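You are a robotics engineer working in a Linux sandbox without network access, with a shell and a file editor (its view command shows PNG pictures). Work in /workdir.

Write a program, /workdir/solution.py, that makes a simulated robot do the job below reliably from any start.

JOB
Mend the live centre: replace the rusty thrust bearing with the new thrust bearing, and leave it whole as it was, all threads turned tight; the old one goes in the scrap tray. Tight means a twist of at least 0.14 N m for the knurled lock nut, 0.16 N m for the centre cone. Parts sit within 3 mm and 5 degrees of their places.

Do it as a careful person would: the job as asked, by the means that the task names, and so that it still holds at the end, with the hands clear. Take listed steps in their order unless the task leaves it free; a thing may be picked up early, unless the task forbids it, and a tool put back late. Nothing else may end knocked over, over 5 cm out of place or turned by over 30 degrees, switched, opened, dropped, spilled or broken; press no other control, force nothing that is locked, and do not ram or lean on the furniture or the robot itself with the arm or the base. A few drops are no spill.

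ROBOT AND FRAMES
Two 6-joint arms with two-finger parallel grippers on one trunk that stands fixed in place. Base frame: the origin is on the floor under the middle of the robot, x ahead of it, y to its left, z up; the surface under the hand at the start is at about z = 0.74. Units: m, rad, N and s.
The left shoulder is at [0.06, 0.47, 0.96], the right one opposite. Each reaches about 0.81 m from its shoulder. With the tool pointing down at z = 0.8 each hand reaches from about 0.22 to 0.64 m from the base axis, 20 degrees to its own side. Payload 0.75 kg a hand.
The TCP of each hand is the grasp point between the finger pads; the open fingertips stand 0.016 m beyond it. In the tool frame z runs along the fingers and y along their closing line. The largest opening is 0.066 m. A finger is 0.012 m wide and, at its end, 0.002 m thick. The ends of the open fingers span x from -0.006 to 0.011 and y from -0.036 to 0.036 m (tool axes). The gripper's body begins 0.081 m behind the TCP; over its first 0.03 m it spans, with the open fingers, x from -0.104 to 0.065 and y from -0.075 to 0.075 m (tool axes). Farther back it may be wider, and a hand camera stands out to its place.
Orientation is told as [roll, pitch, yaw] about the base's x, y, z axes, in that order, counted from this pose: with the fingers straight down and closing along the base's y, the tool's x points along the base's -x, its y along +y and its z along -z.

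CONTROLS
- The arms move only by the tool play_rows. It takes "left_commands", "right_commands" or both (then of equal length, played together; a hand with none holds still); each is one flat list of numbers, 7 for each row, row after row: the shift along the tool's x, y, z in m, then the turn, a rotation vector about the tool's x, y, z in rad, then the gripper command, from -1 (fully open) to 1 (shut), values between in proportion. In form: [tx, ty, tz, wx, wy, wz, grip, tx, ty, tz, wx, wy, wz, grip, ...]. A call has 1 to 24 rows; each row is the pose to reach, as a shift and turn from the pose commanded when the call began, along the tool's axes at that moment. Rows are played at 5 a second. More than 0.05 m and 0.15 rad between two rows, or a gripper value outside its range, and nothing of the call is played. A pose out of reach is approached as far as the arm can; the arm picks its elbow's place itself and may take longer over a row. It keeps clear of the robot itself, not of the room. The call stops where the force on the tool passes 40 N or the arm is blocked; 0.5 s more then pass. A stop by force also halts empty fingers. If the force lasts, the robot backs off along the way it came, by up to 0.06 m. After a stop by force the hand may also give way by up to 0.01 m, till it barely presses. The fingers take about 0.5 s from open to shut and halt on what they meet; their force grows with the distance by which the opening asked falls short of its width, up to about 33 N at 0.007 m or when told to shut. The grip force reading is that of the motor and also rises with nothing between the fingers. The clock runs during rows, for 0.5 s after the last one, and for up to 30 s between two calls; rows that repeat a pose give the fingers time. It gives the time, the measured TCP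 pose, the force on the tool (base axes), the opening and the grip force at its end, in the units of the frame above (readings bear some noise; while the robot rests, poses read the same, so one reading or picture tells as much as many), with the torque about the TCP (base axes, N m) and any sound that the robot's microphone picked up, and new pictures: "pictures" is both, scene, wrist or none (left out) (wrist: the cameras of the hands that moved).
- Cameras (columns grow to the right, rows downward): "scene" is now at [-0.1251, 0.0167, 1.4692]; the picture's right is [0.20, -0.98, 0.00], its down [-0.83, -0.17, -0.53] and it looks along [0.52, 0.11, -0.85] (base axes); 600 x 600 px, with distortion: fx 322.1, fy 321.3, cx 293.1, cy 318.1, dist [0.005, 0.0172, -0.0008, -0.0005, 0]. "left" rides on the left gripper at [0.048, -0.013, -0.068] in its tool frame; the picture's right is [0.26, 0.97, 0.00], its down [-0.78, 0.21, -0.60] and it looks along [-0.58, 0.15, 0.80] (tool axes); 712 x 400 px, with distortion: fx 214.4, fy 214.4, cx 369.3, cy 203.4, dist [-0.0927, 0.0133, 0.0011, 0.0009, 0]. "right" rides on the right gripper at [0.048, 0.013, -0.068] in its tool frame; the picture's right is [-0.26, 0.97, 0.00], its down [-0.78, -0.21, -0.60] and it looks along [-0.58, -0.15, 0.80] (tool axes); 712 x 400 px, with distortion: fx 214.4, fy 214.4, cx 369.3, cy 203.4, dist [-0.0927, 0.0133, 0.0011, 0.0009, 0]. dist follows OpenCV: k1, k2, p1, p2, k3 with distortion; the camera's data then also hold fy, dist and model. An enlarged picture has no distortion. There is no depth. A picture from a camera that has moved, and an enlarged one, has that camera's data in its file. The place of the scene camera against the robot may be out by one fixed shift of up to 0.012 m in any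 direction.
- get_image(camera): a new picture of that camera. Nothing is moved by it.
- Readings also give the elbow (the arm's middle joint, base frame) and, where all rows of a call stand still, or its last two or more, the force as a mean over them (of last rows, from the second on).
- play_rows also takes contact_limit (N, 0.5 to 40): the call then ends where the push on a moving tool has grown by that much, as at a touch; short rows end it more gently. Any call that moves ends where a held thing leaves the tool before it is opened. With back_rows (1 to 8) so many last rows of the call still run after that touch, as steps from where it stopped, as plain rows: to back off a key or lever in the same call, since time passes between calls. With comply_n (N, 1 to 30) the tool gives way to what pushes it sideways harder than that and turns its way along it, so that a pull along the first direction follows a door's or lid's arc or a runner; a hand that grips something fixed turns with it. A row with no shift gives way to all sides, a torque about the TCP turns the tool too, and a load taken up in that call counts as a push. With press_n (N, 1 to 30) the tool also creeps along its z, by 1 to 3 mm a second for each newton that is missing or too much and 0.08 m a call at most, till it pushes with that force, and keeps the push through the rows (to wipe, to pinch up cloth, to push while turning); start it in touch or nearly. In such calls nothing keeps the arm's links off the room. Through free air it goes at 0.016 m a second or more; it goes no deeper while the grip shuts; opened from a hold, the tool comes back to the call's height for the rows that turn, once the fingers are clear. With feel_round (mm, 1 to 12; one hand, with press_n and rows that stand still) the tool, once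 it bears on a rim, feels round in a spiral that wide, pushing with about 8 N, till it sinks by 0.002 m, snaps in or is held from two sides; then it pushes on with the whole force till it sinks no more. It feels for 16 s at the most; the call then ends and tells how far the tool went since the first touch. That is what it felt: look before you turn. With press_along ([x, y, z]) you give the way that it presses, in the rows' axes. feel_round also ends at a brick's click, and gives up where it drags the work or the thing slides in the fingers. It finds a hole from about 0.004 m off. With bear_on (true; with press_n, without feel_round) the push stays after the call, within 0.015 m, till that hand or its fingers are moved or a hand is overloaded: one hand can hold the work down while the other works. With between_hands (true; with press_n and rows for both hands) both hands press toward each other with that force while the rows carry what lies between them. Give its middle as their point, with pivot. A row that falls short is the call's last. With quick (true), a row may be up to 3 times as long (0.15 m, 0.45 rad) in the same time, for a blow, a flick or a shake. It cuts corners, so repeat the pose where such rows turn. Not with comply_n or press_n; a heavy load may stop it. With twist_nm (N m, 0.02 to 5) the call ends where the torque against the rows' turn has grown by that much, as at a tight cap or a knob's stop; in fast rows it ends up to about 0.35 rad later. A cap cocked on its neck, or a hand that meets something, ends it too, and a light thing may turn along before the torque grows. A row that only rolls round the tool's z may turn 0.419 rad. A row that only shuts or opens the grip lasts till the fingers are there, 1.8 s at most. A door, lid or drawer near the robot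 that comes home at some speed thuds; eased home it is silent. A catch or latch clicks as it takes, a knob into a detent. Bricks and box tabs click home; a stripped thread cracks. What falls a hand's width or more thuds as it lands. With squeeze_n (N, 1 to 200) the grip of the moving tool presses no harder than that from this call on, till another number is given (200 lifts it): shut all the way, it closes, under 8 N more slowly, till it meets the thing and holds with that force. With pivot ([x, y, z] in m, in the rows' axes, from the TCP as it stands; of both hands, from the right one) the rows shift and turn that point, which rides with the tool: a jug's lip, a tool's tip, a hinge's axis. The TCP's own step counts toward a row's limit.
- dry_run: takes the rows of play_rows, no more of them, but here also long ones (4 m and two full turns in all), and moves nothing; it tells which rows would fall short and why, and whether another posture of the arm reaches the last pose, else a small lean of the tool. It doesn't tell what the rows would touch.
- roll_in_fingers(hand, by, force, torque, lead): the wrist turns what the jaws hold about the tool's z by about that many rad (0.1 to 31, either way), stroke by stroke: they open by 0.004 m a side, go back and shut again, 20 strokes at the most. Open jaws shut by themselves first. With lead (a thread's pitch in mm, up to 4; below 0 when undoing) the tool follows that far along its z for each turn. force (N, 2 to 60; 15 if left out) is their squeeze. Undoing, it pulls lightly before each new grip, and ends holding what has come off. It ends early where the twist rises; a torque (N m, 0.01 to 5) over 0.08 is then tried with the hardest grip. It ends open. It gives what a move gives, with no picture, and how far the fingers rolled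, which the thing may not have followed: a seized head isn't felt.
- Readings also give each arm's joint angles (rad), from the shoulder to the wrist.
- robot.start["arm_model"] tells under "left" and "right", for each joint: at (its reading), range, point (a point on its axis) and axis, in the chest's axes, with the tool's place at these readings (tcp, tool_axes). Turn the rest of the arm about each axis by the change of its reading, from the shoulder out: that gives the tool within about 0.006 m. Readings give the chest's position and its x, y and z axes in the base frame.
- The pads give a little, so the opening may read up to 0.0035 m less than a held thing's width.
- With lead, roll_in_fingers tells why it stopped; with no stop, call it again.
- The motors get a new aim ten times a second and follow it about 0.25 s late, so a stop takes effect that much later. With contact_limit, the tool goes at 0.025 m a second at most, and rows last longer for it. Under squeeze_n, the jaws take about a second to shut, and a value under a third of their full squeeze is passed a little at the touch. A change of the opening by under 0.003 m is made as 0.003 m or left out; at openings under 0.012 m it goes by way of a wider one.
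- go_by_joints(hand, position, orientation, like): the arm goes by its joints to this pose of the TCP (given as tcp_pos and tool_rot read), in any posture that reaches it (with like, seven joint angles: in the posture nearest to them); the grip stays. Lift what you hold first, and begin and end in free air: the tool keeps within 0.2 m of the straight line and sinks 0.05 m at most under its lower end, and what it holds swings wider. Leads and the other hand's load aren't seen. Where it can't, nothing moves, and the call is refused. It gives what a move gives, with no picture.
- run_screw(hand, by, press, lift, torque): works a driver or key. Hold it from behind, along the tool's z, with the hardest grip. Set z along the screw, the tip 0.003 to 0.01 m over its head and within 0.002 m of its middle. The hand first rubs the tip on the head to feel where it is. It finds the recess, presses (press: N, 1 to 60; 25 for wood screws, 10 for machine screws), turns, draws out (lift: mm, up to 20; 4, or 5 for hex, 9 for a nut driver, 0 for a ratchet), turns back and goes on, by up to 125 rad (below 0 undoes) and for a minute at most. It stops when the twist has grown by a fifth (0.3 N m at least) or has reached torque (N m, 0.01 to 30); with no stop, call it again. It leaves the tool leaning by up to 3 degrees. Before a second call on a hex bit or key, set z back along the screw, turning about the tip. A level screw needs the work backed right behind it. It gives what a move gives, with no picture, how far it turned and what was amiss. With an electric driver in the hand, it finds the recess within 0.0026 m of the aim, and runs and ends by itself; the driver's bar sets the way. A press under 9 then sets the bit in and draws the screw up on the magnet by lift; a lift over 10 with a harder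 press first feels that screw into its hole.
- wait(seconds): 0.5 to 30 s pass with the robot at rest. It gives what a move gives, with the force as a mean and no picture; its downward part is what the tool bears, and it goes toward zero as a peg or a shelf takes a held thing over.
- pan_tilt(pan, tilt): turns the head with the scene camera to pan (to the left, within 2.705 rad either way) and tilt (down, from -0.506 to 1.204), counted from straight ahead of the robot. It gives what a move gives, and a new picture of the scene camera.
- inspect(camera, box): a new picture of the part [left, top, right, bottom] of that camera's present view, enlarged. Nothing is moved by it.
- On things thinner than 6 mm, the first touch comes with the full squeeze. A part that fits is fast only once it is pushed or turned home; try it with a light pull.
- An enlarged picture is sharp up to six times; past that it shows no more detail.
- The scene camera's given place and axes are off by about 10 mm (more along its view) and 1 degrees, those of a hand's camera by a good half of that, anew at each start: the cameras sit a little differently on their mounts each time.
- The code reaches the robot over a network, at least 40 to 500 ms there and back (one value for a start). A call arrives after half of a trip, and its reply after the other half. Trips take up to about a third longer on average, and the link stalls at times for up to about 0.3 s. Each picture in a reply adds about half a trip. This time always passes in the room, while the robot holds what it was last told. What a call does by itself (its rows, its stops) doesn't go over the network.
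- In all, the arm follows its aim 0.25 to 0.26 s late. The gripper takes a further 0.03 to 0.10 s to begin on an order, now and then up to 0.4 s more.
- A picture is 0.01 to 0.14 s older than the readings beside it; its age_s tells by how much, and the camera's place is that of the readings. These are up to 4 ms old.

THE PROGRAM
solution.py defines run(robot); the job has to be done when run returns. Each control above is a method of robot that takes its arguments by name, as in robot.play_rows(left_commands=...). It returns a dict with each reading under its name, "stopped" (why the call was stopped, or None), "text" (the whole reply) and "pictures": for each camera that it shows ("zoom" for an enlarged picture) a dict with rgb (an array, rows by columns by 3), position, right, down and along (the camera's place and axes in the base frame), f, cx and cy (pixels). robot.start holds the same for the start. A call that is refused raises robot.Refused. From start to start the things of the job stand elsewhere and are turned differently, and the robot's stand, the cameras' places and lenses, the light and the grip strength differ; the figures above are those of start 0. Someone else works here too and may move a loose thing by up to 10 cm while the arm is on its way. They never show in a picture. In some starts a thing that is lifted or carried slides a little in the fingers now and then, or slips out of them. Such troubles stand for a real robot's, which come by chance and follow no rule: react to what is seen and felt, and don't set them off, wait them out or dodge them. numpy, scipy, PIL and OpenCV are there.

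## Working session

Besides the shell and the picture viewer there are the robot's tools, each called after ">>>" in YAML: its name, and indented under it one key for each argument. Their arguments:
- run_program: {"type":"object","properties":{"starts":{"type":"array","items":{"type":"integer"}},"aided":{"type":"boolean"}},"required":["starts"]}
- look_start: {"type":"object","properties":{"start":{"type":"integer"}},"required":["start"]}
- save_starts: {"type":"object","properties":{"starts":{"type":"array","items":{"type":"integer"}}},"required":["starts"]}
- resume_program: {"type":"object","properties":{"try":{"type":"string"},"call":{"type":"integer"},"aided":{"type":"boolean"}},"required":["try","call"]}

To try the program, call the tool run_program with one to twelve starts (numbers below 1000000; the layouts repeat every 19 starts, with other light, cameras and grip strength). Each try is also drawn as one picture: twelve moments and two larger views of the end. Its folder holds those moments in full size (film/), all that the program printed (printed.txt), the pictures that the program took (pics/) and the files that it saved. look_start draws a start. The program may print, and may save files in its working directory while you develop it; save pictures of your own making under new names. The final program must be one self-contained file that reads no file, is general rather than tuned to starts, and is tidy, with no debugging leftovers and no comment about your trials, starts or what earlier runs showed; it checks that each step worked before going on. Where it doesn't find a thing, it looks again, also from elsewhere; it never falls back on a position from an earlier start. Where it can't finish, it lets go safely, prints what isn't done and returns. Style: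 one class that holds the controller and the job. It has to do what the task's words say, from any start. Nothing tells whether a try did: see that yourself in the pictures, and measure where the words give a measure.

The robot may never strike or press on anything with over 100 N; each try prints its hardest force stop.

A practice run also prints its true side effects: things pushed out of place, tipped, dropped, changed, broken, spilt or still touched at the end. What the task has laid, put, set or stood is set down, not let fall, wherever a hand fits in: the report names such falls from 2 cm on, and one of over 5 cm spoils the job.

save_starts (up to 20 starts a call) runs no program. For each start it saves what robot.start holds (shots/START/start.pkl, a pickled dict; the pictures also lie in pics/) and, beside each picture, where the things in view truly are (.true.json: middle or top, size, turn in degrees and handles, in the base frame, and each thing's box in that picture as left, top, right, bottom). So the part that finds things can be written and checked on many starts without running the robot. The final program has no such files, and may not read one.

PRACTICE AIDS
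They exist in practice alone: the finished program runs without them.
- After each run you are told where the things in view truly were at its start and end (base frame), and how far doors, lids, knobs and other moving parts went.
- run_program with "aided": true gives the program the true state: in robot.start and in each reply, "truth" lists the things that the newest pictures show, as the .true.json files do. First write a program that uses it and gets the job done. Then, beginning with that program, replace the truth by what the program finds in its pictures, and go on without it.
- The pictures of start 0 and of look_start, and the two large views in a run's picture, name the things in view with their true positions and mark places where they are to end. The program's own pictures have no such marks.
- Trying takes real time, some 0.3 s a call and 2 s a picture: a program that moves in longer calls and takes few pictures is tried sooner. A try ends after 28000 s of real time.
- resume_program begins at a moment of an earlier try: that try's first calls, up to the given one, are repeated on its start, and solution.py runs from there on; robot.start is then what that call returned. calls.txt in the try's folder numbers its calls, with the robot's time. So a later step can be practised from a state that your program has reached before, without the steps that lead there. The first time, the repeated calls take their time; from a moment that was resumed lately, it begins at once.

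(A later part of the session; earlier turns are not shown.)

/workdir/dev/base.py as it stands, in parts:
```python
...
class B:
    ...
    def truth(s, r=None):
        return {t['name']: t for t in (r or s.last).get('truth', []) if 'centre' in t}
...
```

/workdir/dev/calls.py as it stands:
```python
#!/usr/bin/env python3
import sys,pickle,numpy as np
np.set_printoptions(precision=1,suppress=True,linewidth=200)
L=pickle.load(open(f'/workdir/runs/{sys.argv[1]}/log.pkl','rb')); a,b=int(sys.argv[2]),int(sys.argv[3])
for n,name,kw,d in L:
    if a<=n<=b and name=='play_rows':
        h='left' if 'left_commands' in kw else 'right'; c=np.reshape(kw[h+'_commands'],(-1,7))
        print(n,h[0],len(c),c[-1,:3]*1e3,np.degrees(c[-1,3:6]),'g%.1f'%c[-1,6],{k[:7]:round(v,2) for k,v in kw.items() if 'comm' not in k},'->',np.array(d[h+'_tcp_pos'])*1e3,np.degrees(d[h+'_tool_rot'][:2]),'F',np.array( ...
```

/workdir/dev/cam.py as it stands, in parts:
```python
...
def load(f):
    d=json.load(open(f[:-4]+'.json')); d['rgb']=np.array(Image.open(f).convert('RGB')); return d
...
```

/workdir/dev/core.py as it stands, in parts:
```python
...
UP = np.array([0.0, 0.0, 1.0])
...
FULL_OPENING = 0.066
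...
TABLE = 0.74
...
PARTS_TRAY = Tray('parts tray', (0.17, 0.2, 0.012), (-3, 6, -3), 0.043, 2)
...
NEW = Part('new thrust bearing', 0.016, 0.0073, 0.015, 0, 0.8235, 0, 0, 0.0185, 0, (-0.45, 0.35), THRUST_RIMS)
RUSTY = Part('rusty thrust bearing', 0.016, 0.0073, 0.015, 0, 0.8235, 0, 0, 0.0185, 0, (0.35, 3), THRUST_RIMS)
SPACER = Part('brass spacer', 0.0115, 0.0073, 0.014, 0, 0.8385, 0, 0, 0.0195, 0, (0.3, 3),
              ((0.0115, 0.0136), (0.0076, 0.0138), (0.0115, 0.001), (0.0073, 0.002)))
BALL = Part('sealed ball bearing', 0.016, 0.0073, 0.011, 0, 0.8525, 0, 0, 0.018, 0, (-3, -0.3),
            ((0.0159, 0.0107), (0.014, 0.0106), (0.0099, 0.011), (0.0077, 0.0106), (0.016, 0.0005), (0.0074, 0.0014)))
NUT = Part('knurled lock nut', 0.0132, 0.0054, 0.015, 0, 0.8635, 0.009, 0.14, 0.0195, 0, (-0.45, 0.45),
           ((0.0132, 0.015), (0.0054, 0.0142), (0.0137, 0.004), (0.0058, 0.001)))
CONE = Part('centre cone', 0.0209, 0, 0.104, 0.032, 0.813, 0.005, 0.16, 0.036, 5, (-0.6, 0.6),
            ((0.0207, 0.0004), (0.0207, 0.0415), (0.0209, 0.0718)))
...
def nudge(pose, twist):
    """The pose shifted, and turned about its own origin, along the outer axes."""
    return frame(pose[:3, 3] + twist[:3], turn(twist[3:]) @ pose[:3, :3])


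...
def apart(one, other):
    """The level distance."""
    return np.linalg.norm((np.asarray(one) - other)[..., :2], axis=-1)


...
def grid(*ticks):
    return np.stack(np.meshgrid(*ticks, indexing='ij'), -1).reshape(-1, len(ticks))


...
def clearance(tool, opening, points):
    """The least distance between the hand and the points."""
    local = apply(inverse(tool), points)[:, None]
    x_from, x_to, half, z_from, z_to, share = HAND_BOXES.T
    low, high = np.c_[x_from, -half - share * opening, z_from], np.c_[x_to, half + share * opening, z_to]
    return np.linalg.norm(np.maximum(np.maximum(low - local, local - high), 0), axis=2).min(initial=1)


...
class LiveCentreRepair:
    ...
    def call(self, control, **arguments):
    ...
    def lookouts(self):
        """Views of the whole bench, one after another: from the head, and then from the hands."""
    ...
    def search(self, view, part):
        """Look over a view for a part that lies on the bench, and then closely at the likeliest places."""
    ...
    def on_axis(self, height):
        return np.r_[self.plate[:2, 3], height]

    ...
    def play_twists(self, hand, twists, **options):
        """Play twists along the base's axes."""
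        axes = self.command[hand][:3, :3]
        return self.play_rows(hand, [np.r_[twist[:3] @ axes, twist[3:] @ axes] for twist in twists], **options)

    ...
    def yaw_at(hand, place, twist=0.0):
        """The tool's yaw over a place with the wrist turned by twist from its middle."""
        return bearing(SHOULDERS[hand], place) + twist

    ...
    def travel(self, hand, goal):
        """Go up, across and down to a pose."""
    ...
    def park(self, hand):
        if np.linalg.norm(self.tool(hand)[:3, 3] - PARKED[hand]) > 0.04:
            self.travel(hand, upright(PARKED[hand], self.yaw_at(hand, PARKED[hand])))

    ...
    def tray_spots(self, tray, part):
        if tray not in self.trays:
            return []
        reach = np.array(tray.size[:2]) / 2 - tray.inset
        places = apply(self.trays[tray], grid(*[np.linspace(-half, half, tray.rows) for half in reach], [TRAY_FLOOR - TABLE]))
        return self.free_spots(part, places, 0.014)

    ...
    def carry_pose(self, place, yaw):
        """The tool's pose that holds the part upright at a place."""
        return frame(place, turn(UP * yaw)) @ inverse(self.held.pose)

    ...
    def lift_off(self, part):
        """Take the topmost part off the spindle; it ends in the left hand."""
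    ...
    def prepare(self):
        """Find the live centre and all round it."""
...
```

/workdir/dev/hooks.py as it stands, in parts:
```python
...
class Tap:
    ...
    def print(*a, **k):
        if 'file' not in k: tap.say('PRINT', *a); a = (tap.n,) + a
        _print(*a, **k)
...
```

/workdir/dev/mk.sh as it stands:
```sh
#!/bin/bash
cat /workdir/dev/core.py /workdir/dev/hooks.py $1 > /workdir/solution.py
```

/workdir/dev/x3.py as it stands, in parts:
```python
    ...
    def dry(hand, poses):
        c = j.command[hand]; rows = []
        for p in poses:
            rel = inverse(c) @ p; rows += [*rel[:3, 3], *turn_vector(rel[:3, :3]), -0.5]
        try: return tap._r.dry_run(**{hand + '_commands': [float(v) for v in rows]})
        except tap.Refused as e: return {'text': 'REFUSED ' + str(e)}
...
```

```bash
cd /workdir; cat > /tmp/a.py <<'E'
import sys,re,collections; sys.path.insert(0,'/workdir/dev')
from off import *
D=sum([pickle.load(open(f'runs/028_start{s}/dry.pkl','rb')) for s in (12,14,3)],[])
def kind(t):
    m=re.search(r'would fall short: row ([\d, ]+) \(row \d+: ([^;]*);',t)
    return (m.group(1),m.group(2)) if m else ('',t[:40])
C=collections.Counter(kind(d[5]) for d in D)
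for k,v in C.most_common(): print(v,k)
ok=np.array([kind(d[5])[0]=='' and 'every' in d[5] for d in D]); body=np.array([kind(d[5])==('3',"the arm would meet the robot's body") for d in D])
best=[]
for xe in np.arange(0.12,0.22,0.005):
  for zt in np.arange(0.76,0.9,0.01):
    pts=np.r_[grid([xe],np.arange(-0.5,0.75,0.005),np.arange(zt,0.74,-0.01)),grid(np.arange(xe,0,-0.02),np.arange(-0.5,0.75,0.02),[zt])]
    idx=np.nonzero(ok|body)[0][::3]
    g=np.array([clearance(D[i][4],0.05,pts[apart(pts,D[i][1])<0.2]) for i in idx]); y=ok[idx]
    for th in (0.001,0.005,0.01,0.015,0.02,0.025,0.03):
        best.append((((g>th)!=y).sum(),((g>th)&~y).sum(),xe,zt,th))
for b in sorted(best)[:10]: print(b,len(idx))
E
time python3 /tmp/a.py
```

```text
1223 ('3', "the arm would meet the robot's body")
954 ('', 'every row is in reach')
150 ('2, 3', 'joint 6 at its end (1 is at the shoulder)')
13 ('3', "the arm can't take that pose from this posture")
10 ('2, 3', "the arm would meet the robot's body")
6 ('3', 'joint 6 at its end (1 is at the shoulder)')
2 ('2, 3', "the arm can't take that pose from this posture")
2 ('2', 'the arm is stretched')
1 ('2, 3', 'joint 5 at its end (1 is at the shoulder)')
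1 ('2', 'joint 5 at its end (1 is at the shoulder)')
(np.int64(28), np.int64(17), np.float64(0.14500000000000002), np.float64(0.78), 0.03) 726
(np.int64(31), np.int64(14), np.float64(0.15500000000000003), np.float64(0.79), 0.02) 726
(np.int64(31), np.int64(20), np.float64(0.15000000000000002), np.float64(0.78), 0.025) 726
(np.int64(32), np.int64(16), np.float64(0.16000000000000003), np.float64(0.79), 0.015) 726
(np.int64(33), np.int64(12), np.float64(0.17000000000000004), np.float64(0.8), 0.005) 726
(np.int64(33), np.int64(13), np.float64(0.15000000000000002), np.float64(0.79), 0.025) 726
(np.int64(33), np.int64(20), np.float64(0.16500000000000004), np.float64(0.79), 0.01) 726
(np.int64(34), np.int64(14), np.float64(0.17500000000000004), np.float64(0.8), 0.001) 726
(np.int64(34), np.int64(25), np.float64(0.15500000000000003), np.float64(0.78), 0.02) 726
(np.int64(36), np.int64(6), np.float64(0.17500000000000004), np.float64(0.81), 0.001) 726
real	2m30.786s
user	2m21.638s
sys	0m8.706s
```

```bash
cd /workdir; cat > dev/x4.py <<'E'
def go(j, tap):
    rng = np.random.default_rng(int(abs(j.state['left_tcp_pos'][0]) * 1e5))
    j.prepare()
    def drop(part):
        spots = j.tray_spots(PARTS_TRAY, part) if part not in (RUSTY, NEW) else [np.array([j.plate[0, 3] - 0.04, -0.02, TABLE])]
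        spot = spots[rng.integers(len(spots))]; share = min(rng.uniform(0.3, 1.3), 1)
        a = j.on_axis(0.895); b = np.r_[spot[:2], 0.895]; p = a + share * (b - a)
        goal = j.carry_pose(p, j.yaw_at('left', p, rng.uniform(-1, 1)))
        j.travel('left', nudge(goal, np.r_[0, 0, 0, rng.normal(0, 0.12, 2), 0]))
        j.held = None; j.grip['left'] = 1 - 2 * (2 * part.radius + 0.004) / FULL_OPENING
        step = np.r_[(b - a) / np.linalg.norm(b - a) * (0.015 if share < 1 else 0) + UP * (0 if share < 1 else 0.015), 0, 0, 0]
        try: j.play_twists('left', [step * k for k in (1, 2, 3)])
        except RuntimeError: pass
        j.call('wait', seconds=4); j.park('left'); j.call('get_image', camera='scene')
        print('DROP', part.name, p.round(3), tap.seen.get(part.name.replace('new ', '')) == tap.n, {k: v for k, v in tap.truth.get(part.name.replace('new ', ''), {}).items() if k in ('centre', 'tilt', 'yaw')})
    for part in (CONE, NUT, BALL, SPACER, RUSTY):
        try: j.lift_off(part); drop(part)
        except RuntimeError as e: print('trouble', e); j.held = None; break
    for view in j.lookouts(): pass
    j.park('right')
E
dev/mk.sh dev/x4.py
```

```text
(no output)
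```

>>> run_program:
  starts: [0,1,2,3,4,5,8,9,10,11,13,15]
  aided: true

```text
start 0: the program ran to its end; ended at 467 s after 288 calls; force stops 0; side effects: thrust bearing worn was dropped, not set down; picture: runs/029_start0/film.png
truly, at the start (base frame, m): thrust bearing middle [0.309, 0.144, 0.747], turned 104.0 degrees; centre cone middle [0.43, 0.13, 0.865], turned -90.0 degrees; scrap tray top [0.423, -0.107, 0.744], turned 67.0 degrees; scrap tray middle [0.423, -0.107, 0.755], turned 67.0 degrees; green parts tray middle [0.43, 0.355, 0.746], turned -90.0 degrees
truly, at the end (base frame, m): thrust bearing middle [0.309, 0.144, 0.747], turned 104.0 degrees; brass spacer middle [0.339, 0.215, 0.747], turned -100.0 degrees; sealed ball bearing middle [0.446, 0.22, 0.745], turned -105.0 degrees; knurled lock nut middle [0.471, 0.288, 0.751], turned 122.0 degrees; centre cone middle [0.365, 0.297, 0.767], turned -55.0 degrees; rusty thrust bearing middle [0.377, -0.039, 0.747], turned 90.0 degrees; scrap tray top [0.429, -0.12, 0.744], turned 65.0 degrees; green parts tray middle [0.405, 0.35, 0.746], turned -92.0 degrees
82 DROP centre cone [0.448 0.263 0.895] True {'centre': [0.365, 0.297, 0.767], 'yaw': -55.0, 'tilt': 97}
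169 DROP knurled lock nut [0.468 0.287 0.895] True {'centre': [0.471, 0.288, 0.751], 'yaw': 122.0, 'tilt': 0}
191 DROP sealed ball bearing [0.408 0.208 0.895] True {'centre': [0.446, 0.219, 0.745], 'yaw': -103.0, 'tilt': 0}
213 DROP brass spacer [0.444 0.195 0.895] True {'centre': [0.339, 0.215, 0.747], 'yaw': -100.0, 'tilt': 0}
238 DROP rusty thrust bearing [0.409 0.06  0.895] True {'centre': [0.377, -0.039, 0.747], 'yaw': 90.0, 'tilt': 180}

start 1: the program ran to its end; ended at 431 s after 262 calls; force stops 0; side effects: thrust bearing worn was dropped, not set down; picture: runs/029_start1/film.png
truly, at the start (base frame, m): thrust bearing middle [0.507, 0.067, 0.747], turned 124.0 degrees; centre cone middle [0.43, 0.18, 0.865], turned -90.0 degrees; scrap tray top [0.357, 0.044, 0.744], turned 9.0 degrees; scrap tray middle [0.357, 0.044, 0.755], turned 9.0 degrees
truly, at the end (base frame, m): thrust bearing middle [0.507, 0.067, 0.747], turned 124.0 degrees; brass spacer middle [0.403, 0.353, 0.756], turned -69.0 degrees; sealed ball bearing middle [0.449, 0.282, 0.745], turned -126.0 degrees; knurled lock nut middle [0.526, 0.345, 0.753], turned 3.0 degrees; centre cone middle [0.534, 0.419, 0.766], turned -64.0 degrees; rusty thrust bearing middle [0.374, 0.014, 0.751], turned -17.0 degrees; scrap tray top [0.356, 0.029, 0.744], turned 6.0 degrees; green parts tray middle [0.427, 0.406, 0.746], turned -90.0 degrees
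73 DROP centre cone [0.473 0.348 0.895] True {'centre': [0.534, 0.419, 0.766], 'yaw': -64.0, 'tilt': 110}
138 DROP knurled lock nut [0.457 0.284 0.895] True {'centre': [0.526, 0.345, 0.753], 'yaw': 3.0, 'tilt': 90}
162 DROP sealed ball bearing [0.446 0.243 0.895] True {'centre': [0.449, 0.282, 0.745], 'yaw': -126.0, 'tilt': 0}
187 DROP brass spacer [0.391 0.355 0.895] True {'centre': [0.403, 0.353, 0.756], 'yaw': -69.0, 'tilt': 90}
212 DROP rusty thrust bearing [0.415 0.101 0.895] True {'centre': [0.374, 0.014, 0.751], 'yaw': -17.0, 'tilt': 0}

start 2: the program ran to its end; ended at 393 s after 247 calls; force stops 0; side effects: centre nut on the floor; thrust bearing worn was dropped, not set down; picture: runs/029_start2/film.png
truly, at the start (base frame, m): thrust bearing middle [0.536, 0.045, 0.747], turned -177.0 degrees; centre cone middle [0.43, 0.13, 0.865], turned -90.0 degrees; scrap tray top [0.445, -0.087, 0.744], turned -126.0 degrees; scrap tray middle [0.445, -0.087, 0.755], turned -126.0 degrees; green parts tray middle [0.43, 0.355, 0.746], turned -90.0 degrees
truly, at the end (base frame, m): thrust bearing middle [0.536, 0.045, 0.747], turned -177.0 degrees; brass spacer middle [0.465, 0.302, 0.751], turned -84.0 degrees; sealed ball bearing middle [0.39, 0.415, 0.749], turned -71.0 degrees; centre cone middle [0.515, 0.203, 0.761], turned 73.0 degrees; rusty thrust bearing middle [0.378, 0.005, 0.756], turned -102.0 degrees; scrap tray top [0.445, -0.087, 0.744], turned -126.0 degrees; green parts tray middle [0.427, 0.367, 0.746], turned -87.0 degrees
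76 DROP centre cone [0.436 0.225 0.895] True {'centre': [0.515, 0.203, 0.761], 'yaw': 73.0, 'tilt': 90}
131 DROP knurled lock nut [0.385 0.375 0.895] True {'centre': [-0.984, 0.392, 0.014], 'yaw': -10.0, 'tilt': 90}
153 DROP sealed ball bearing [0.379 0.415 0.895] True {'centre': [0.39, 0.415, 0.749], 'yaw': -71.0, 'tilt': 0}
174 DROP brass spacer [0.464 0.301 0.895] True {'centre': [0.465, 0.302, 0.751], 'yaw': -84.0, 'tilt': 0}
197 DROP rusty thrust bearing [0.397 0.035 0.895] True {'centre': [0.378, 0.005, 0.756], 'yaw': -102.0, 'tilt': 90}

start 3: the program ran to its end; ended at 422 s after 254 calls; force stops 0; side effects: thrust bearing worn was dropped, not set down; picture: runs/029_start3/film.png
truly, at the start (base frame, m): thrust bearing middle [0.546, 0.111, 0.747], turned 99.0 degrees; centre cone middle [0.48, 0.18, 0.865], turned -90.0 degrees; scrap tray top [0.451, -0.072, 0.744], turned 47.0 degrees; scrap tray middle [0.451, -0.072, 0.755], turned 47.0 degrees; green parts tray middle [0.48, 0.405, 0.746], turned -90.0 degrees
truly, at the end (base frame, m): thrust bearing middle [0.546, 0.111, 0.747], turned 99.0 degrees; brass spacer middle [0.519, 0.464, 0.844], turned -11.0 degrees; sealed ball bearing middle [0.513, 0.426, 0.749], turned 30.0 degrees; knurled lock nut middle [0.506, 0.232, 0.759], turned -5.0 degrees; centre cone middle [0.515, 0.463, 0.796], turned -26.0 degrees; rusty thrust bearing middle [0.376, 0.073, 0.747], turned -136.0 degrees; scrap tray top [0.451, -0.072, 0.744], turned 47.0 degrees; green parts tray middle [0.48, 0.405, 0.746], turned -90.0 degrees
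75 DROP centre cone [0.523 0.453 0.895] True {'centre': [0.515, 0.463, 0.796], 'yaw': -26.0, 'tilt': 0}
135 DROP knurled lock nut [0.503 0.259 0.895] True {'centre': [0.506, 0.232, 0.759], 'yaw': -5.0, 'tilt': 0}
157 DROP sealed ball bearing [0.513 0.385 0.895] True {'centre': [0.513, 0.426, 0.749], 'yaw': 30.0, 'tilt': 180}
180 DROP brass spacer [0.523 0.453 0.895] True {'centre': [0.519, 0.464, 0.844], 'yaw': -11.0, 'tilt': 24}
204 DROP rusty thrust bearing [0.462 0.084 0.895] True {'centre': [0.376, 0.073, 0.747], 'yaw': -136.0, 'tilt': 0}

start 4: the program ran to its end; ended at 447 s after 269 calls; force stops 0; side effects: centre cone on the floor; thrust bearing worn is still touched; thrust bearing worn was dropped, not set down; picture: runs/029_start4/film.png
truly, at the start (base frame, m): thrust bearing middle [0.393, -0.002, 0.747], turned 77.0 degrees; centre cone middle [0.48, 0.18, 0.865], turned -90.0 degrees; scrap tray top [0.505, 0.004, 0.744], turned 2.0 degrees; green parts tray middle [0.48, 0.405, 0.746], turned -90.0 degrees; scrap tray middle [0.505, 0.004, 0.755], turned 2.0 degrees
truly, at the end (base frame, m): thrust bearing middle [0.393, -0.002, 0.747], turned 77.0 degrees; brass spacer middle [0.481, 0.404, 0.751], turned -129.0 degrees; sealed ball bearing middle [0.509, 0.285, 0.745], turned -110.0 degrees; knurled lock nut middle [0.474, 0.493, 0.758], turned 177.0 degrees; centre cone middle [0.027, 0.293, 0.021], turned 92.0 degrees; rusty thrust bearing middle [0.131, 0.014, 0.147], turned -144.0 degrees; scrap tray top [0.505, 0.004, 0.744], turned 2.0 degrees; green parts tray middle [0.48, 0.406, 0.746], turned -90.0 degrees
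78 DROP centre cone [0.437 0.469 0.895] True {'centre': [0.027, 0.293, 0.021], 'yaw': 92.0, 'tilt': 90}
146 DROP knurled lock nut [0.522 0.356 0.895] True {'centre': [0.474, 0.493, 0.758], 'yaw': 177.0, 'tilt': 90}
172 DROP sealed ball bearing [0.508 0.295 0.895] True {'centre': [0.509, 0.285, 0.745], 'yaw': -110.0, 'tilt': 0}
194 DROP brass spacer [0.522 0.356 0.895] True {'centre': [0.481, 0.404, 0.751], 'yaw': -129.0, 'tilt': 0}
219 DROP rusty thrust bearing [0.448 0.015 0.895] True {'centre': [0.131, 0.014, 0.147], 'yaw': -144.0, 'tilt': 180}

start 5: the program ran to its end; ended at 490 s after 291 calls; force stops 0; side effects: thrust bearing worn was dropped, not set down; picture: runs/029_start5/film.png
truly, at the start (base frame, m): thrust bearing middle [0.267, 0.001, 0.747], turned 56.0 degrees; centre cone middle [0.33, 0.18, 0.865], turned -90.0 degrees; scrap tray top [0.41, -0.09, 0.744], turned -90.0 degrees; scrap tray middle [0.41, -0.09, 0.755], turned -90.0 degrees; green parts tray middle [0.33, 0.405, 0.746], turned -90.0 degrees; leaflet middle [0.603, 0.24, 0.873], turned -97.0 degrees
truly, at the end (base frame, m): thrust bearing middle [0.267, 0.0, 0.747], turned 60.0 degrees; brass spacer middle [0.356, 0.265, 0.752], turned -69.0 degrees; sealed ball bearing middle [0.24, -0.073, 0.756], turned 86.0 degrees; knurled lock nut middle [0.319, 0.267, 0.747], turned 145.0 degrees; centre cone middle [0.396, 0.408, 0.765], turned 0.0 degrees; rusty thrust bearing middle [0.31, 0.097, 0.747], turned -103.0 degrees; scrap tray top [0.41, -0.09, 0.744], turned -90.0 degrees; green parts tray middle [0.331, 0.403, 0.746], turned -90.0 degrees
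85 DROP centre cone [0.357 0.308 0.895] True {'centre': [0.396, 0.408, 0.765], 'yaw': 0.0, 'tilt': 90}
166 DROP knurled lock nut [0.312 0.267 0.895] True {'centre': [0.319, 0.267, 0.747], 'yaw': 145.0, 'tilt': 0}
188 DROP sealed ball bearing [0.368 0.349 0.895] True {'centre': [0.24, -0.073, 0.756], 'yaw': 86.0, 'tilt': 90}
212 DROP brass spacer [0.346 0.261 0.895] True {'centre': [0.356, 0.265, 0.752], 'yaw': -69.0, 'tilt': 90}
241 DROP rusty thrust bearing [0.307 0.093 0.895] True {'centre': [0.31, 0.097, 0.747], 'yaw': -103.0, 'tilt': 0}

start 8: the program ran to its end; ended at 527 s after 253 calls; force stops 0; side effects: thrust bearing worn was dropped, not set down; picture: runs/029_start8/film.png
truly, at the start (base frame, m): thrust bearing middle [0.397, -0.098, 0.747], turned 93.0 degrees; centre cone middle [0.43, 0.13, 0.865], turned -90.0 degrees; scrap tray top [0.51, -0.14, 0.744], turned -90.0 degrees; scrap tray middle [0.51, -0.14, 0.755], turned -90.0 degrees
truly, at the end (base frame, m): thrust bearing middle [0.397, -0.098, 0.747], turned 93.0 degrees; brass spacer middle [0.385, 0.3, 0.766], turned -39.0 degrees; sealed ball bearing middle [0.466, 0.298, 0.749], turned -89.0 degrees; knurled lock nut middle [0.382, 0.295, 0.751], turned 80.0 degrees; centre cone middle [0.386, 0.428, 0.765], turned 68.0 degrees; rusty thrust bearing middle [0.384, 0.034, 0.747], turned -119.0 degrees; scrap tray top [0.51, -0.14, 0.744], turned -90.0 degrees; green parts tray middle [0.43, 0.355, 0.746], turned -90.0 degrees
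76 DROP centre cone [0.469 0.395 0.895] True {'centre': [0.386, 0.428, 0.765], 'yaw': 68.0, 'tilt': 90}
134 DROP knurled lock nut [0.451 0.27  0.895] True {'centre': [0.382, 0.295, 0.751], 'yaw': 80.0, 'tilt': 0}
158 DROP sealed ball bearing [0.471 0.292 0.895] True {'centre': [0.466, 0.298, 0.749], 'yaw': -89.0, 'tilt': 0}
180 DROP brass spacer [0.388 0.296 0.895] True {'centre': [0.385, 0.3, 0.766], 'yaw': -39.0, 'tilt': 0}
203 DROP rusty thrust bearing [ 0.392 -0.02   0.895] True {'centre': [0.384, 0.034, 0.747], 'yaw': -119.0, 'tilt': 0}

start 9: the program ran to its end; ended at 410 s after 260 calls; force stops 0; side effects: thrust bearing worn was dropped, not set down; picture: runs/029_start9/film.png
truly, at the start (base frame, m): thrust bearing middle [0.322, -0.042, 0.747], turned 42.0 degrees; centre cone middle [0.33, 0.18, 0.865], turned -90.0 degrees; scrap tray top [0.41, -0.09, 0.744], turned -90.0 degrees; scrap tray middle [0.41, -0.09, 0.755], turned -90.0 degrees; green parts tray middle [0.33, 0.405, 0.746], turned -90.0 degrees
truly, at the end (base frame, m): thrust bearing middle [0.326, -0.044, 0.747], turned 43.0 degrees; brass spacer middle [0.284, 0.343, 0.747], turned -72.0 degrees; sealed ball bearing middle [0.342, 0.23, 0.757], turned 117.0 degrees; knurled lock nut middle [0.329, 0.286, 0.747], turned -50.0 degrees; centre cone middle [0.347, 0.32, 0.761], turned -140.0 degrees; rusty thrust bearing middle [0.296, -0.031, 0.756], turned -127.0 degrees; scrap tray top [0.41, -0.09, 0.744], turned -90.0 degrees; green parts tray middle [0.35, 0.553, 0.746], turned -44.0 degrees
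78 DROP centre cone [0.354 0.29  0.895] True {'centre': [0.347, 0.32, 0.761], 'yaw': -140.0, 'tilt': 90}
139 DROP knurled lock nut [0.349 0.267 0.895] True {'centre': [0.329, 0.286, 0.747], 'yaw': -50.0, 'tilt': 0}
161 DROP sealed ball bearing [0.34  0.27  0.895] True {'centre': [0.342, 0.23, 0.757], 'yaw': 117.0, 'tilt': 180}
183 DROP brass spacer [0.287 0.341 0.895] True {'centre': [0.284, 0.343, 0.747], 'yaw': -72.0, 'tilt': 0}
210 DROP rusty thrust bearing [ 0.287 -0.019  0.895] True {'centre': [0.296, -0.031, 0.756], 'yaw': -127.0, 'tilt': 90}

start 10: the program crashed; ended at 131 s after 87 calls; force stops 2, the hardest at 40 N; side effects: centre cone is still touched; picture: runs/029_start10/film.png
truly, at the start (base frame, m): thrust bearing middle [0.597, -0.028, 0.747], turned -42.0 degrees; centre cone middle [0.48, 0.08, 0.865], turned -90.0 degrees; scrap tray top [0.448, -0.077, 0.744], turned -58.0 degrees; scrap tray middle [0.448, -0.077, 0.755], turned -58.0 degrees
truly, at the end (base frame, m): thrust bearing middle [0.597, -0.028, 0.747], turned -42.0 degrees; centre cone middle [0.479, 0.081, 0.887], turned 68.0 degrees; scrap tray top [0.448, -0.077, 0.744], turned -58.0 degrees; scrap tray middle [0.448, -0.077, 0.755], turned -58.0 degrees; green parts tray middle [0.48, 0.305, 0.746], turned -90.0 degrees; leaflet middle [0.765, 0.047, 0.873], turned -97.0 degrees
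86 trouble stopped in row 5 (left hand): the force on the tool passed its limit at 40 N (the readings are from after the stop); the commanded pose is now the measured one
Traceback (most recent call last):
  File "solution.py", line 1397, in run
    def run(robot): main(robot, go)
                    ~~~~^^^^^^^^^^^
  File "solution.py", line 1393, in main
    try: go(j, tap); tap.say('END t %.0f real %.0f' % (j.state['t'], time.time() - T0))
         ~~^^^^^^^^
  File "solution.py", line 1416, in go
    for view in j.lookouts(): pass
                ~~~~~~~~~~^^
  File "solution.py", line 527, in lookouts
    self.park(hand)
    ~~~~~~~~~^^^^^^
  File "solution.py", line 867, in park
    self.travel(hand, upright(PARKED[hand], self.yaw_at(hand, PARKED[hand])))
    ~~~~~~~~~~~^^^^^^^^^^^^^^^^^^^^^^^^^^^^^^^^^^^^^^^^^^^^^^^^^^^^^^^^^^^^^^
  File "solution.py", line 853, in travel
    self.rise(hand)
    ~~~~~~~~~^^^^^^
  File "solution.py", line 849, in rise
    self.move(hand, raised(self.tool(hand), missing), step=0.015)
    ~~~~~~~~~^^^^^^^^^^^^^^^^^^^^^^^^^^^^^^^^^^^^^^^^^^^^^^^^^^^^
  File "solution.py", line 795, in move
    return self.shift(hand, self.offset(hand, self.within_reach(hand, goal)), **options)
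           ~~~~~~~~~~^^^^^^^^^^^^^^^^^^^^^^^^^^^^^^^^^^^^^^^^^^^^^^^^^^^^^^^^^^^^^^^^^^^
  File "solution.py", line 785, in shift
    if self.play_twists(hand, slack + np.outer(share, twist / calls), **options):
       ~~~~~~~~~~~~~~~~^^^^^^^^^^^^^^^^^^^^^^^^^^^^^^^^^^^^^^^^^^^^^^^^^^^^^^^^^
  File "solution.py", line 764, in play_twists
    return self.play_rows(hand, [np.r_[twist[:3] @ axes, twist[3:] @ axes] for twist in twists], **options)
           ~~~~~~~~~~~~~~^^^^^^^^^^^^^^^^^^^^^^^^^^^^^^^^^^^^^^^^^^^^^^^^^^^^^^^^^^^^^^^^^^^^^^^^^^^^^^^^^^
  File "solution.py", line 758, in play_rows
    raise RuntimeError(stopped)
RuntimeError: stopped in row 6 (left hand): the force on the tool passed its limit at 40 N (the readings are from after the stop); the commanded pose is now the measured one

start 11: the program ran to its end; ended at 536 s after 269 calls; force stops 0; side effects: thrust bearing worn was dropped, not set down; picture: runs/029_start11/film.png
truly, at the start (base frame, m): thrust bearing middle [0.483, 0.02, 0.747], turned -93.0 degrees; centre cone middle [0.48, 0.18, 0.865], turned -90.0 degrees; scrap tray top [0.56, -0.09, 0.744], turned -90.0 degrees; green parts tray middle [0.48, 0.405, 0.746], turned -90.0 degrees; scrap tray middle [0.56, -0.09, 0.755], turned -90.0 degrees
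truly, at the end (base frame, m): thrust bearing middle [0.489, 0.021, 0.747], turned -98.0 degrees; brass spacer middle [0.413, 0.478, 0.751], turned 165.0 degrees; sealed ball bearing middle [0.502, 0.299, 0.754], turned -30.0 degrees; knurled lock nut middle [0.523, 0.464, 0.751], turned 152.0 degrees; centre cone middle [0.478, 0.387, 0.765], turned 145.0 degrees; rusty thrust bearing middle [0.484, -0.043, 0.747], turned -164.0 degrees; scrap tray top [0.56, -0.09, 0.744], turned -90.0 degrees; green parts tray middle [0.481, 0.406, 0.746], turned -90.0 degrees
84 DROP centre cone [0.449 0.442 0.895] True {'centre': [0.443, 0.412, 0.765], 'yaw': -35.0, 'tilt': 90}
148 DROP knurled lock nut [0.529 0.471 0.895] True {'centre': [0.523, 0.464, 0.751], 'yaw': 152.0, 'tilt': 0}
172 DROP sealed ball bearing [0.506 0.313 0.895] True {'centre': [0.502, 0.299, 0.754], 'yaw': -30.0, 'tilt': 36}
194 DROP brass spacer [0.445 0.47  0.895] True {'centre': [0.413, 0.478, 0.751], 'yaw': 165.0, 'tilt': 180}
219 DROP rusty thrust bearing [0.457 0.027 0.895] True {'centre': [0.484, -0.043, 0.747], 'yaw': -164.0, 'tilt': 180}

start 13: the program ran to its end; ended at 481 s after 269 calls; force stops 0; side effects: thrust bearing worn was dropped, not set down; picture: runs/029_start13/film.png
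truly, at the start (base frame, m): thrust bearing middle [0.337, 0.014, 0.747], turned 38.0 degrees; centre cone middle [0.33, 0.13, 0.865], turned -90.0 degrees; scrap tray top [0.41, -0.14, 0.744], turned -90.0 degrees; scrap tray middle [0.41, -0.14, 0.755], turned -90.0 degrees; leaflet middle [0.598, 0.162, 0.873], turned -94.0 degrees; green parts tray middle [0.33, 0.355, 0.746], turned -90.0 degrees
truly, at the end (base frame, m): thrust bearing middle [0.337, 0.014, 0.747], turned 38.0 degrees; brass spacer middle [0.328, 0.261, 0.756], turned -108.0 degrees; sealed ball bearing middle [0.302, 0.256, 0.755], turned -76.0 degrees; knurled lock nut middle [0.289, 0.284, 0.751], turned 144.0 degrees; centre cone middle [0.369, 0.314, 0.765], turned 135.0 degrees; rusty thrust bearing middle [0.314, 0.073, 0.759], turned -42.0 degrees; scrap tray top [0.41, -0.14, 0.744], turned -90.0 degrees; green parts tray middle [0.332, 0.346, 0.746], turned -89.0 degrees; scrap tray middle [0.41, -0.14, 0.755], turned -90.0 degrees
78 DROP centre cone [0.303 0.254 0.895] True {'centre': [0.37, 0.313, 0.765], 'yaw': 135.0, 'tilt': 90}
147 DROP knurled lock nut [0.292 0.296 0.895] True {'centre': [0.289, 0.284, 0.751], 'yaw': 144.0, 'tilt': 0}
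171 DROP sealed ball bearing [0.303 0.254 0.895] True {'centre': [0.302, 0.256, 0.755], 'yaw': -76.0, 'tilt': 22}
197 DROP brass spacer [0.317 0.204 0.895] True {'centre': [0.328, 0.261, 0.756], 'yaw': -108.0, 'tilt': 90}
219 DROP rusty thrust bearing [0.32  0.079 0.895] True {'centre': [0.314, 0.073, 0.759], 'yaw': -42.0, 'tilt': 0}

start 15: the program ran to its end; ended at 452 s after 256 calls; force stops 0; side effects: centre cone is still touched; thrust bearing worn was dropped, not set down; picture: runs/029_start15/film.png
truly, at the start (base frame, m): thrust bearing middle [0.276, -0.078, 0.747], turned 112.0 degrees; centre cone middle [0.33, 0.18, 0.865], turned -90.0 degrees; scrap tray top [0.41, -0.09, 0.744], turned -90.0 degrees; scrap tray middle [0.41, -0.09, 0.755], turned -90.0 degrees; leaflet middle [0.627, 0.177, 0.873], turned -86.0 degrees; green parts tray middle [0.33, 0.405, 0.746], turned -90.0 degrees
truly, at the end (base frame, m): thrust bearing middle [0.276, -0.078, 0.747], turned 112.0 degrees; brass spacer middle [0.345, 0.289, 0.747], turned -48.0 degrees; sealed ball bearing middle [0.424, 0.415, 0.753], turned -16.0 degrees; knurled lock nut middle [0.384, 0.428, 0.751], turned 21.0 degrees; centre cone middle [0.191, 0.219, 0.761], turned 179.0 degrees; rusty thrust bearing middle [0.273, 0.024, 0.747], turned 177.0 degrees; scrap tray top [0.41, -0.09, 0.744], turned -90.0 degrees; green parts tray middle [0.331, 0.405, 0.746], turned -90.0 degrees
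75 DROP centre cone [0.3   0.301 0.895] True {'centre': [0.191, 0.219, 0.761], 'yaw': 178.0, 'tilt': 90}
135 DROP knurled lock nut [0.352 0.339 0.895] True {'centre': [0.384, 0.428, 0.751], 'yaw': 21.0, 'tilt': 0}
159 DROP sealed ball bearing [0.366 0.441 0.895] True {'centre': [0.424, 0.415, 0.753], 'yaw': -16.0, 'tilt': 35}
183 DROP brass spacer [0.357 0.289 0.895] True {'centre': [0.345, 0.289, 0.747], 'yaw': -48.0, 'tilt': 0}
206 DROP rusty thrust bearing [0.298 0.011 0.895] True {'centre': [0.273, 0.024, 0.747], 'yaw': 177.0, 'tilt': 180}
```

```bash
cd /workdir; grep -v -e '  locate' -e leaflet -e ' tray ' -e 'see scene' runs/029_start10/dbg.txt | cut -c1-200 | sed -n 1,48p; python3 dev/calls.py 029_start10 70 87 | cut -c1-220; echo; python3 dev/calls.py 026_start29 66 78 | cut -c1-220
```

```text
13 mount left [1.3675 0.5495 0.3693] [ 0.0751  0.6154 -0.0942] 108 
27 joints left [ 0.   0.7 -0. ] [ 0.3  0.1 -0.2 -0.9 -1.  -2.5] [0.4846 0.0808] cost 4 [3, 3, 4, 3, 3, 3] 
38   align [-3.3  2.5  5.7] [-0.  -0.8  0.3] 
40   align [ 0.4 -0.9  3.3] [-0.3 -0.6 -0.2] 
42   align [-0.6  0.5  0.2] [-0.   0.1 -0. ] 
44   align [ 0.8 -3.9 -0.3] [-0.3 -0.3 -0.1] 
46   align [ 1.6 -1.9  1.8] [-0.3 -0.3  0.2] 
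48   align [ 0.3  0.3 -0.2] [-0.  -0.2 -0.2] 
50   grasp centre cone 0.0408 TRUE z 0.8130 tilt 0
51   undo False 0.8143 TRUE z 0.8150 tilt 0
54   align [-0.5  0.8 -1.8] [ 0.  -0.1  2. ] 
56   align [ 0.5 -0.6  4. ] [-0.1 -0.2  0.4] 
58   align [ 0.1 -0.2 -0.6] [-0.1 -0.1 -0.1] 
60   grasp centre cone 0.0415 TRUE z 0.8150 tilt 0
61   undo False 0.8156 TRUE z 0.8160 tilt 0
64   align [-0.4  1.4 -2.7] [0.2 0.2 2.2] 
66   align [ 0.7 -1.7  1.5] [-0.2 -0.1  0.1] 
68   align [-0.3  0.1 -0.3] [0.1 0.2 0.1] 
70   grasp centre cone 0.0408 TRUE z 0.8160 tilt 0
71   undo False 0.8169 TRUE z 0.8170 tilt 0
74   align [-1.   2.2 -4.6] [0.3 0.6 1.9] 
76   align [ 0.4 -2.1  4.9] [-0.3 -0.4  0.3] 
78   align [ 0.3 -0.2  2.6] [ 0.  -0.1  0.3] 
80   align [ 0.7 -0.7  1.7] [-0.3 -0.1 -0.1] 
82   grasp centre cone 0.041 TRUE z 0.8170 tilt 0
83   undo False 0.8182 TRUE z 0.8180 tilt 0
84   pull 0.0138 -6.7 TRUE z 0.8320 tilt 0
86 play_rows STOPPED stopped in row 5 (left hand): the force on the tool passed its limit at 40 N (the readings are from after the 
86 PRINT trouble stopped in row 5 (left hand): the force on the tool passed its limit at 40 N (the readings are from after the stop); the commanded pose is now the measured one
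87 play_rows STOPPED stopped in row 6 (left hand): the force on the tool passed its limit at 40 N (the readings are from after the 
87 Traceback (most recent call last):
  File "solution.py", line 1393, in main
    try: go(j, tap); tap.say('END t %.0f real %.0f' % (j.state['t'], time.time() - T0))
         ~~^^^^^^^^
  File "solution.py", line 1416, in go
    for view in j.lookouts(): pass
                ~~~~~~~~~~^^
  File "solution.py", line 527, in lookouts
    self.park(hand)
    ~~~~~~~~~^^^^^^
  File "solution.py", line 867, in park
    self.travel(hand, upright(PARKED[hand], self.yaw_at(hand, PARKED[hand])))
    ~~~~~~~~~~~^^^^^^^^^^^^^^^^^^^^^^^^^^^^^^^^^^^^^^^^^^^^^^^^^^^^^^^^^^^^^^
  File "solution.py", line 853, in travel
    self.rise(hand)
    ~~~~~~~~~^^^^^^
  File "solution.py", line 849, in rise
    self.move(hand, raised(self.tool(hand), missing), step=0.015)
70 l 2 [0. 0. 0.] [0. 0. 0.] g1.0 {'squeeze': 200} -> [482.3  81.9 854.9] [ 0.3 -0.9] F [-6.5  5.6 -0.3] Tz 0.01 w 0.0408 j6 -2.707 
71 l 16 [ 0.   0.  -1.3] [   0.     0.  -312.7] g1.0 {'twist_n': 0.3} -> [480.9  80.7 855.9] [ 0.9 -0.3] F [ 1.7 -1.6  0.8] Tz -0.08 w 0.0408 j6 2.74 
72 l 2 [0. 0. 0.] [0. 0. 0.] g-0.8 {'squeeze': 200} -> [481.1  81.  855.9] [ 0.8 -0.3] F [ 0.3  0.2 -0.6] Tz 0.02 w 0.0598 j6 2.747 
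73 l 14 [ 0.  0. -0.] [  0.   0. 315.] g-0.8 {} -> [480.9  81.  856.7] [ 0.3 -0.9] F [ 1.1 -0.9  0.9] Tz -0.01 w 0.0598 j6 -2.735 
75 l 11 [-3.3 -5.2 14.5] [ 0.6 -1.5 -1.8] g-0.8 {} -> [479.5  85.3 847.4] [ 0.1 -2. ] F [-4.4  3.4  1.4] Tz 0.03 w 0.0598 j6 -2.714 
77 l 11 [ 0.9  2.  -4.9] [-0.1  0.5 -0.3] g-0.8 {} -> [479.7  83.4 849.6] [ 0.2 -1.6] F [ 4.5 -3.4  1.3] Tz 0.0 w 0.0598 j6 -2.712 
79 l 11 [ 0.3  0.2 -2.6] [ 0.   0.1 -0.3] g-0.8 {} -> [479.2  83.9 850.5] [ 0.  -1.8] F [-0.7  0.9 -0.1] Tz 0.01 w 0.0598 j6 -2.704 
81 l 1 [  1.4   3.3 -10. ] [-0.5  0.9 -0.1] g-0.8 {} -> [479.4  82.7 852.8] [ 0.3 -1.7] F [-4.2  3.8 -1.6] Tz 0.01 w 0.0598 j6 -2.704 
82 l 2 [0. 0. 0.] [0. 0. 0.] g1.0 {'squeeze': 200} -> [480.   82.7 853.5] [ 0.1 -1.6] F [-5.7  5.  -0.2] Tz -0.01 w 0.041 j6 -2.702 
83 l 16 [ 0.   0.  -1.3] [   0.     0.  -312.4] g1.0 {'twist_n': 0.3} -> [480.5  82.4 854.7] [ 1.3 -0.9] F [ 0.2 -1.2 -3. ] Tz 0.01 w 0.0408 j6 2.737 
84 l 5 [  3.1  -0.3 -27. ] [ 0.4  1.  -0. ] g1.0 {} -> [481.1  82.  868.5] [ 1.4 -1.2] F [ 0.7  0.1 -6.7] Tz 0.0 w 0.0408 j6 2.752 
85 l 7 [ -3.8   2.6 -30.4] [0.5 1.2 0. ] g1.0 {} -> [479.5  84.2 870.9] [ 1.5 -1.7] F [ 25.1 -22.7 -12. ] Tz 0.02 w 0.0406 j6 2.751 
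86 l 10 [  1.2   1.6 -59.7] [1.5 3.7 0.1] g1.0 {} -> [479.2  84.4 873. ] [ 1.5 -1.9] F [ 1.4 -0.3 -2.3] Tz -0.03 w 0.0403 j6 2.756 in row 5 (
87 l 8 [ -4.4   2.9 -84.9] [2.5 6.3 0.1] g1.0 {} -> [479.   84.5 871.4] [ 1.2 -1.4] F [-1.8  1.5 -5. ] Tz 0.0 w 0.0403 j6 2.756 in row 6 (

66 l 16 [ 0.   0.  -1.3] [   0.     0.  -314.7] g1.0 {'twist_n': 0.3} -> [480.2  82.9 853.1] [ 1.2 -0.7] F [ 2.7 -2.7  0.8] Tz -0.03 w 0.0405 j6 2.74 
67 l 2 [0. 0. 0.] [0. 0. 0.] g-0.8 {'squeeze': 200} -> [480.3  82.7 853.3] [ 1.2 -0.7] F [-3.5  2.7 -0.7] Tz 0.01 w 0.0596 j6 2.749 
68 l 14 [ 0.  0. -0.] [  0.    0.  315.1] g-0.8 {} -> [479.1  82.3 851.4] [ 0.6 -1.5] F [-0.7  1.  -1.7] Tz -0.02 w 0.0596 j6 -2.756 
70 l 11 [-1.3 -3.8  9.5] [ 0.6 -0.8 -1.7] g-0.8 {} -> [480.1  84.1 852.7] [ 0.4 -1.5] F [ 3.2 -2.6  2.7] Tz 0.01 w 0.0596 j6 -2.724 
72 l 1 [  1.4   3.  -10.1] [-0.5  0.9 -0.1] g-0.8 {} -> [480.2  84.4 852.6] [ 0.3 -1.5] F [-2.9  2.3 -1.7] Tz -0.02 w 0.0596 j6 -2.724 
73 l 2 [0. 0. 0.] [0. 0. 0.] g1.0 {'squeeze': 200} -> [479.1  83.5 852.7] [ 0.4 -1.6] F [-1.   0.6 -0.3] Tz 0.01 w 0.0414 j6 -2.724 
74 l 16 [ 0.   0.  -1.3] [   0.     0.  -313.6] g1.0 {'twist_n': 0.3} -> [480.2  84.7 855.5] [ 1.4 -0.9] F [-4.5  3.2 -4.9] Tz 0.03 w 0.0414 j6 2.744 
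75 l 5 [  2.5  -0.6 -27.1] [ 0.4  1.  -0.1] g1.0 {} -> [480.5  83.7 867.9] [ 1.4 -1. ] F [-3.3  2.7 -6.8] Tz 0.0 w 0.0414 j6 2.747 
76 l 7 [ -4.2   2.1 -30.1] [ 0.2  0.6 -0. ] g1.0 {} -> [479.   85.1 872.6] [ 1.7 -1.7] F [ 19.1 -16.8 -16.9] Tz 0.02 w 0.0414 j6 2.754 
77 l 10 [ -0.4   1.  -57.2] [1.3 3.2 0. ] g1.0 {} -> [479.1  85.  876.5] [ 1.6 -1.7] F [-2.4  2.4 -5.2] Tz 0.03 w 0.0414 j6 2.756 in row 6 (
78 l 1 [-0.3 -0.3 -3.8] [0.1 0.3 0.2] g1.0 {} -> [478.9  85.  873.9] [ 1.6 -1.6] F [ 8.4 -7.3 -1.5] Tz 0.02 w 0.0414 j6 2.756 
```

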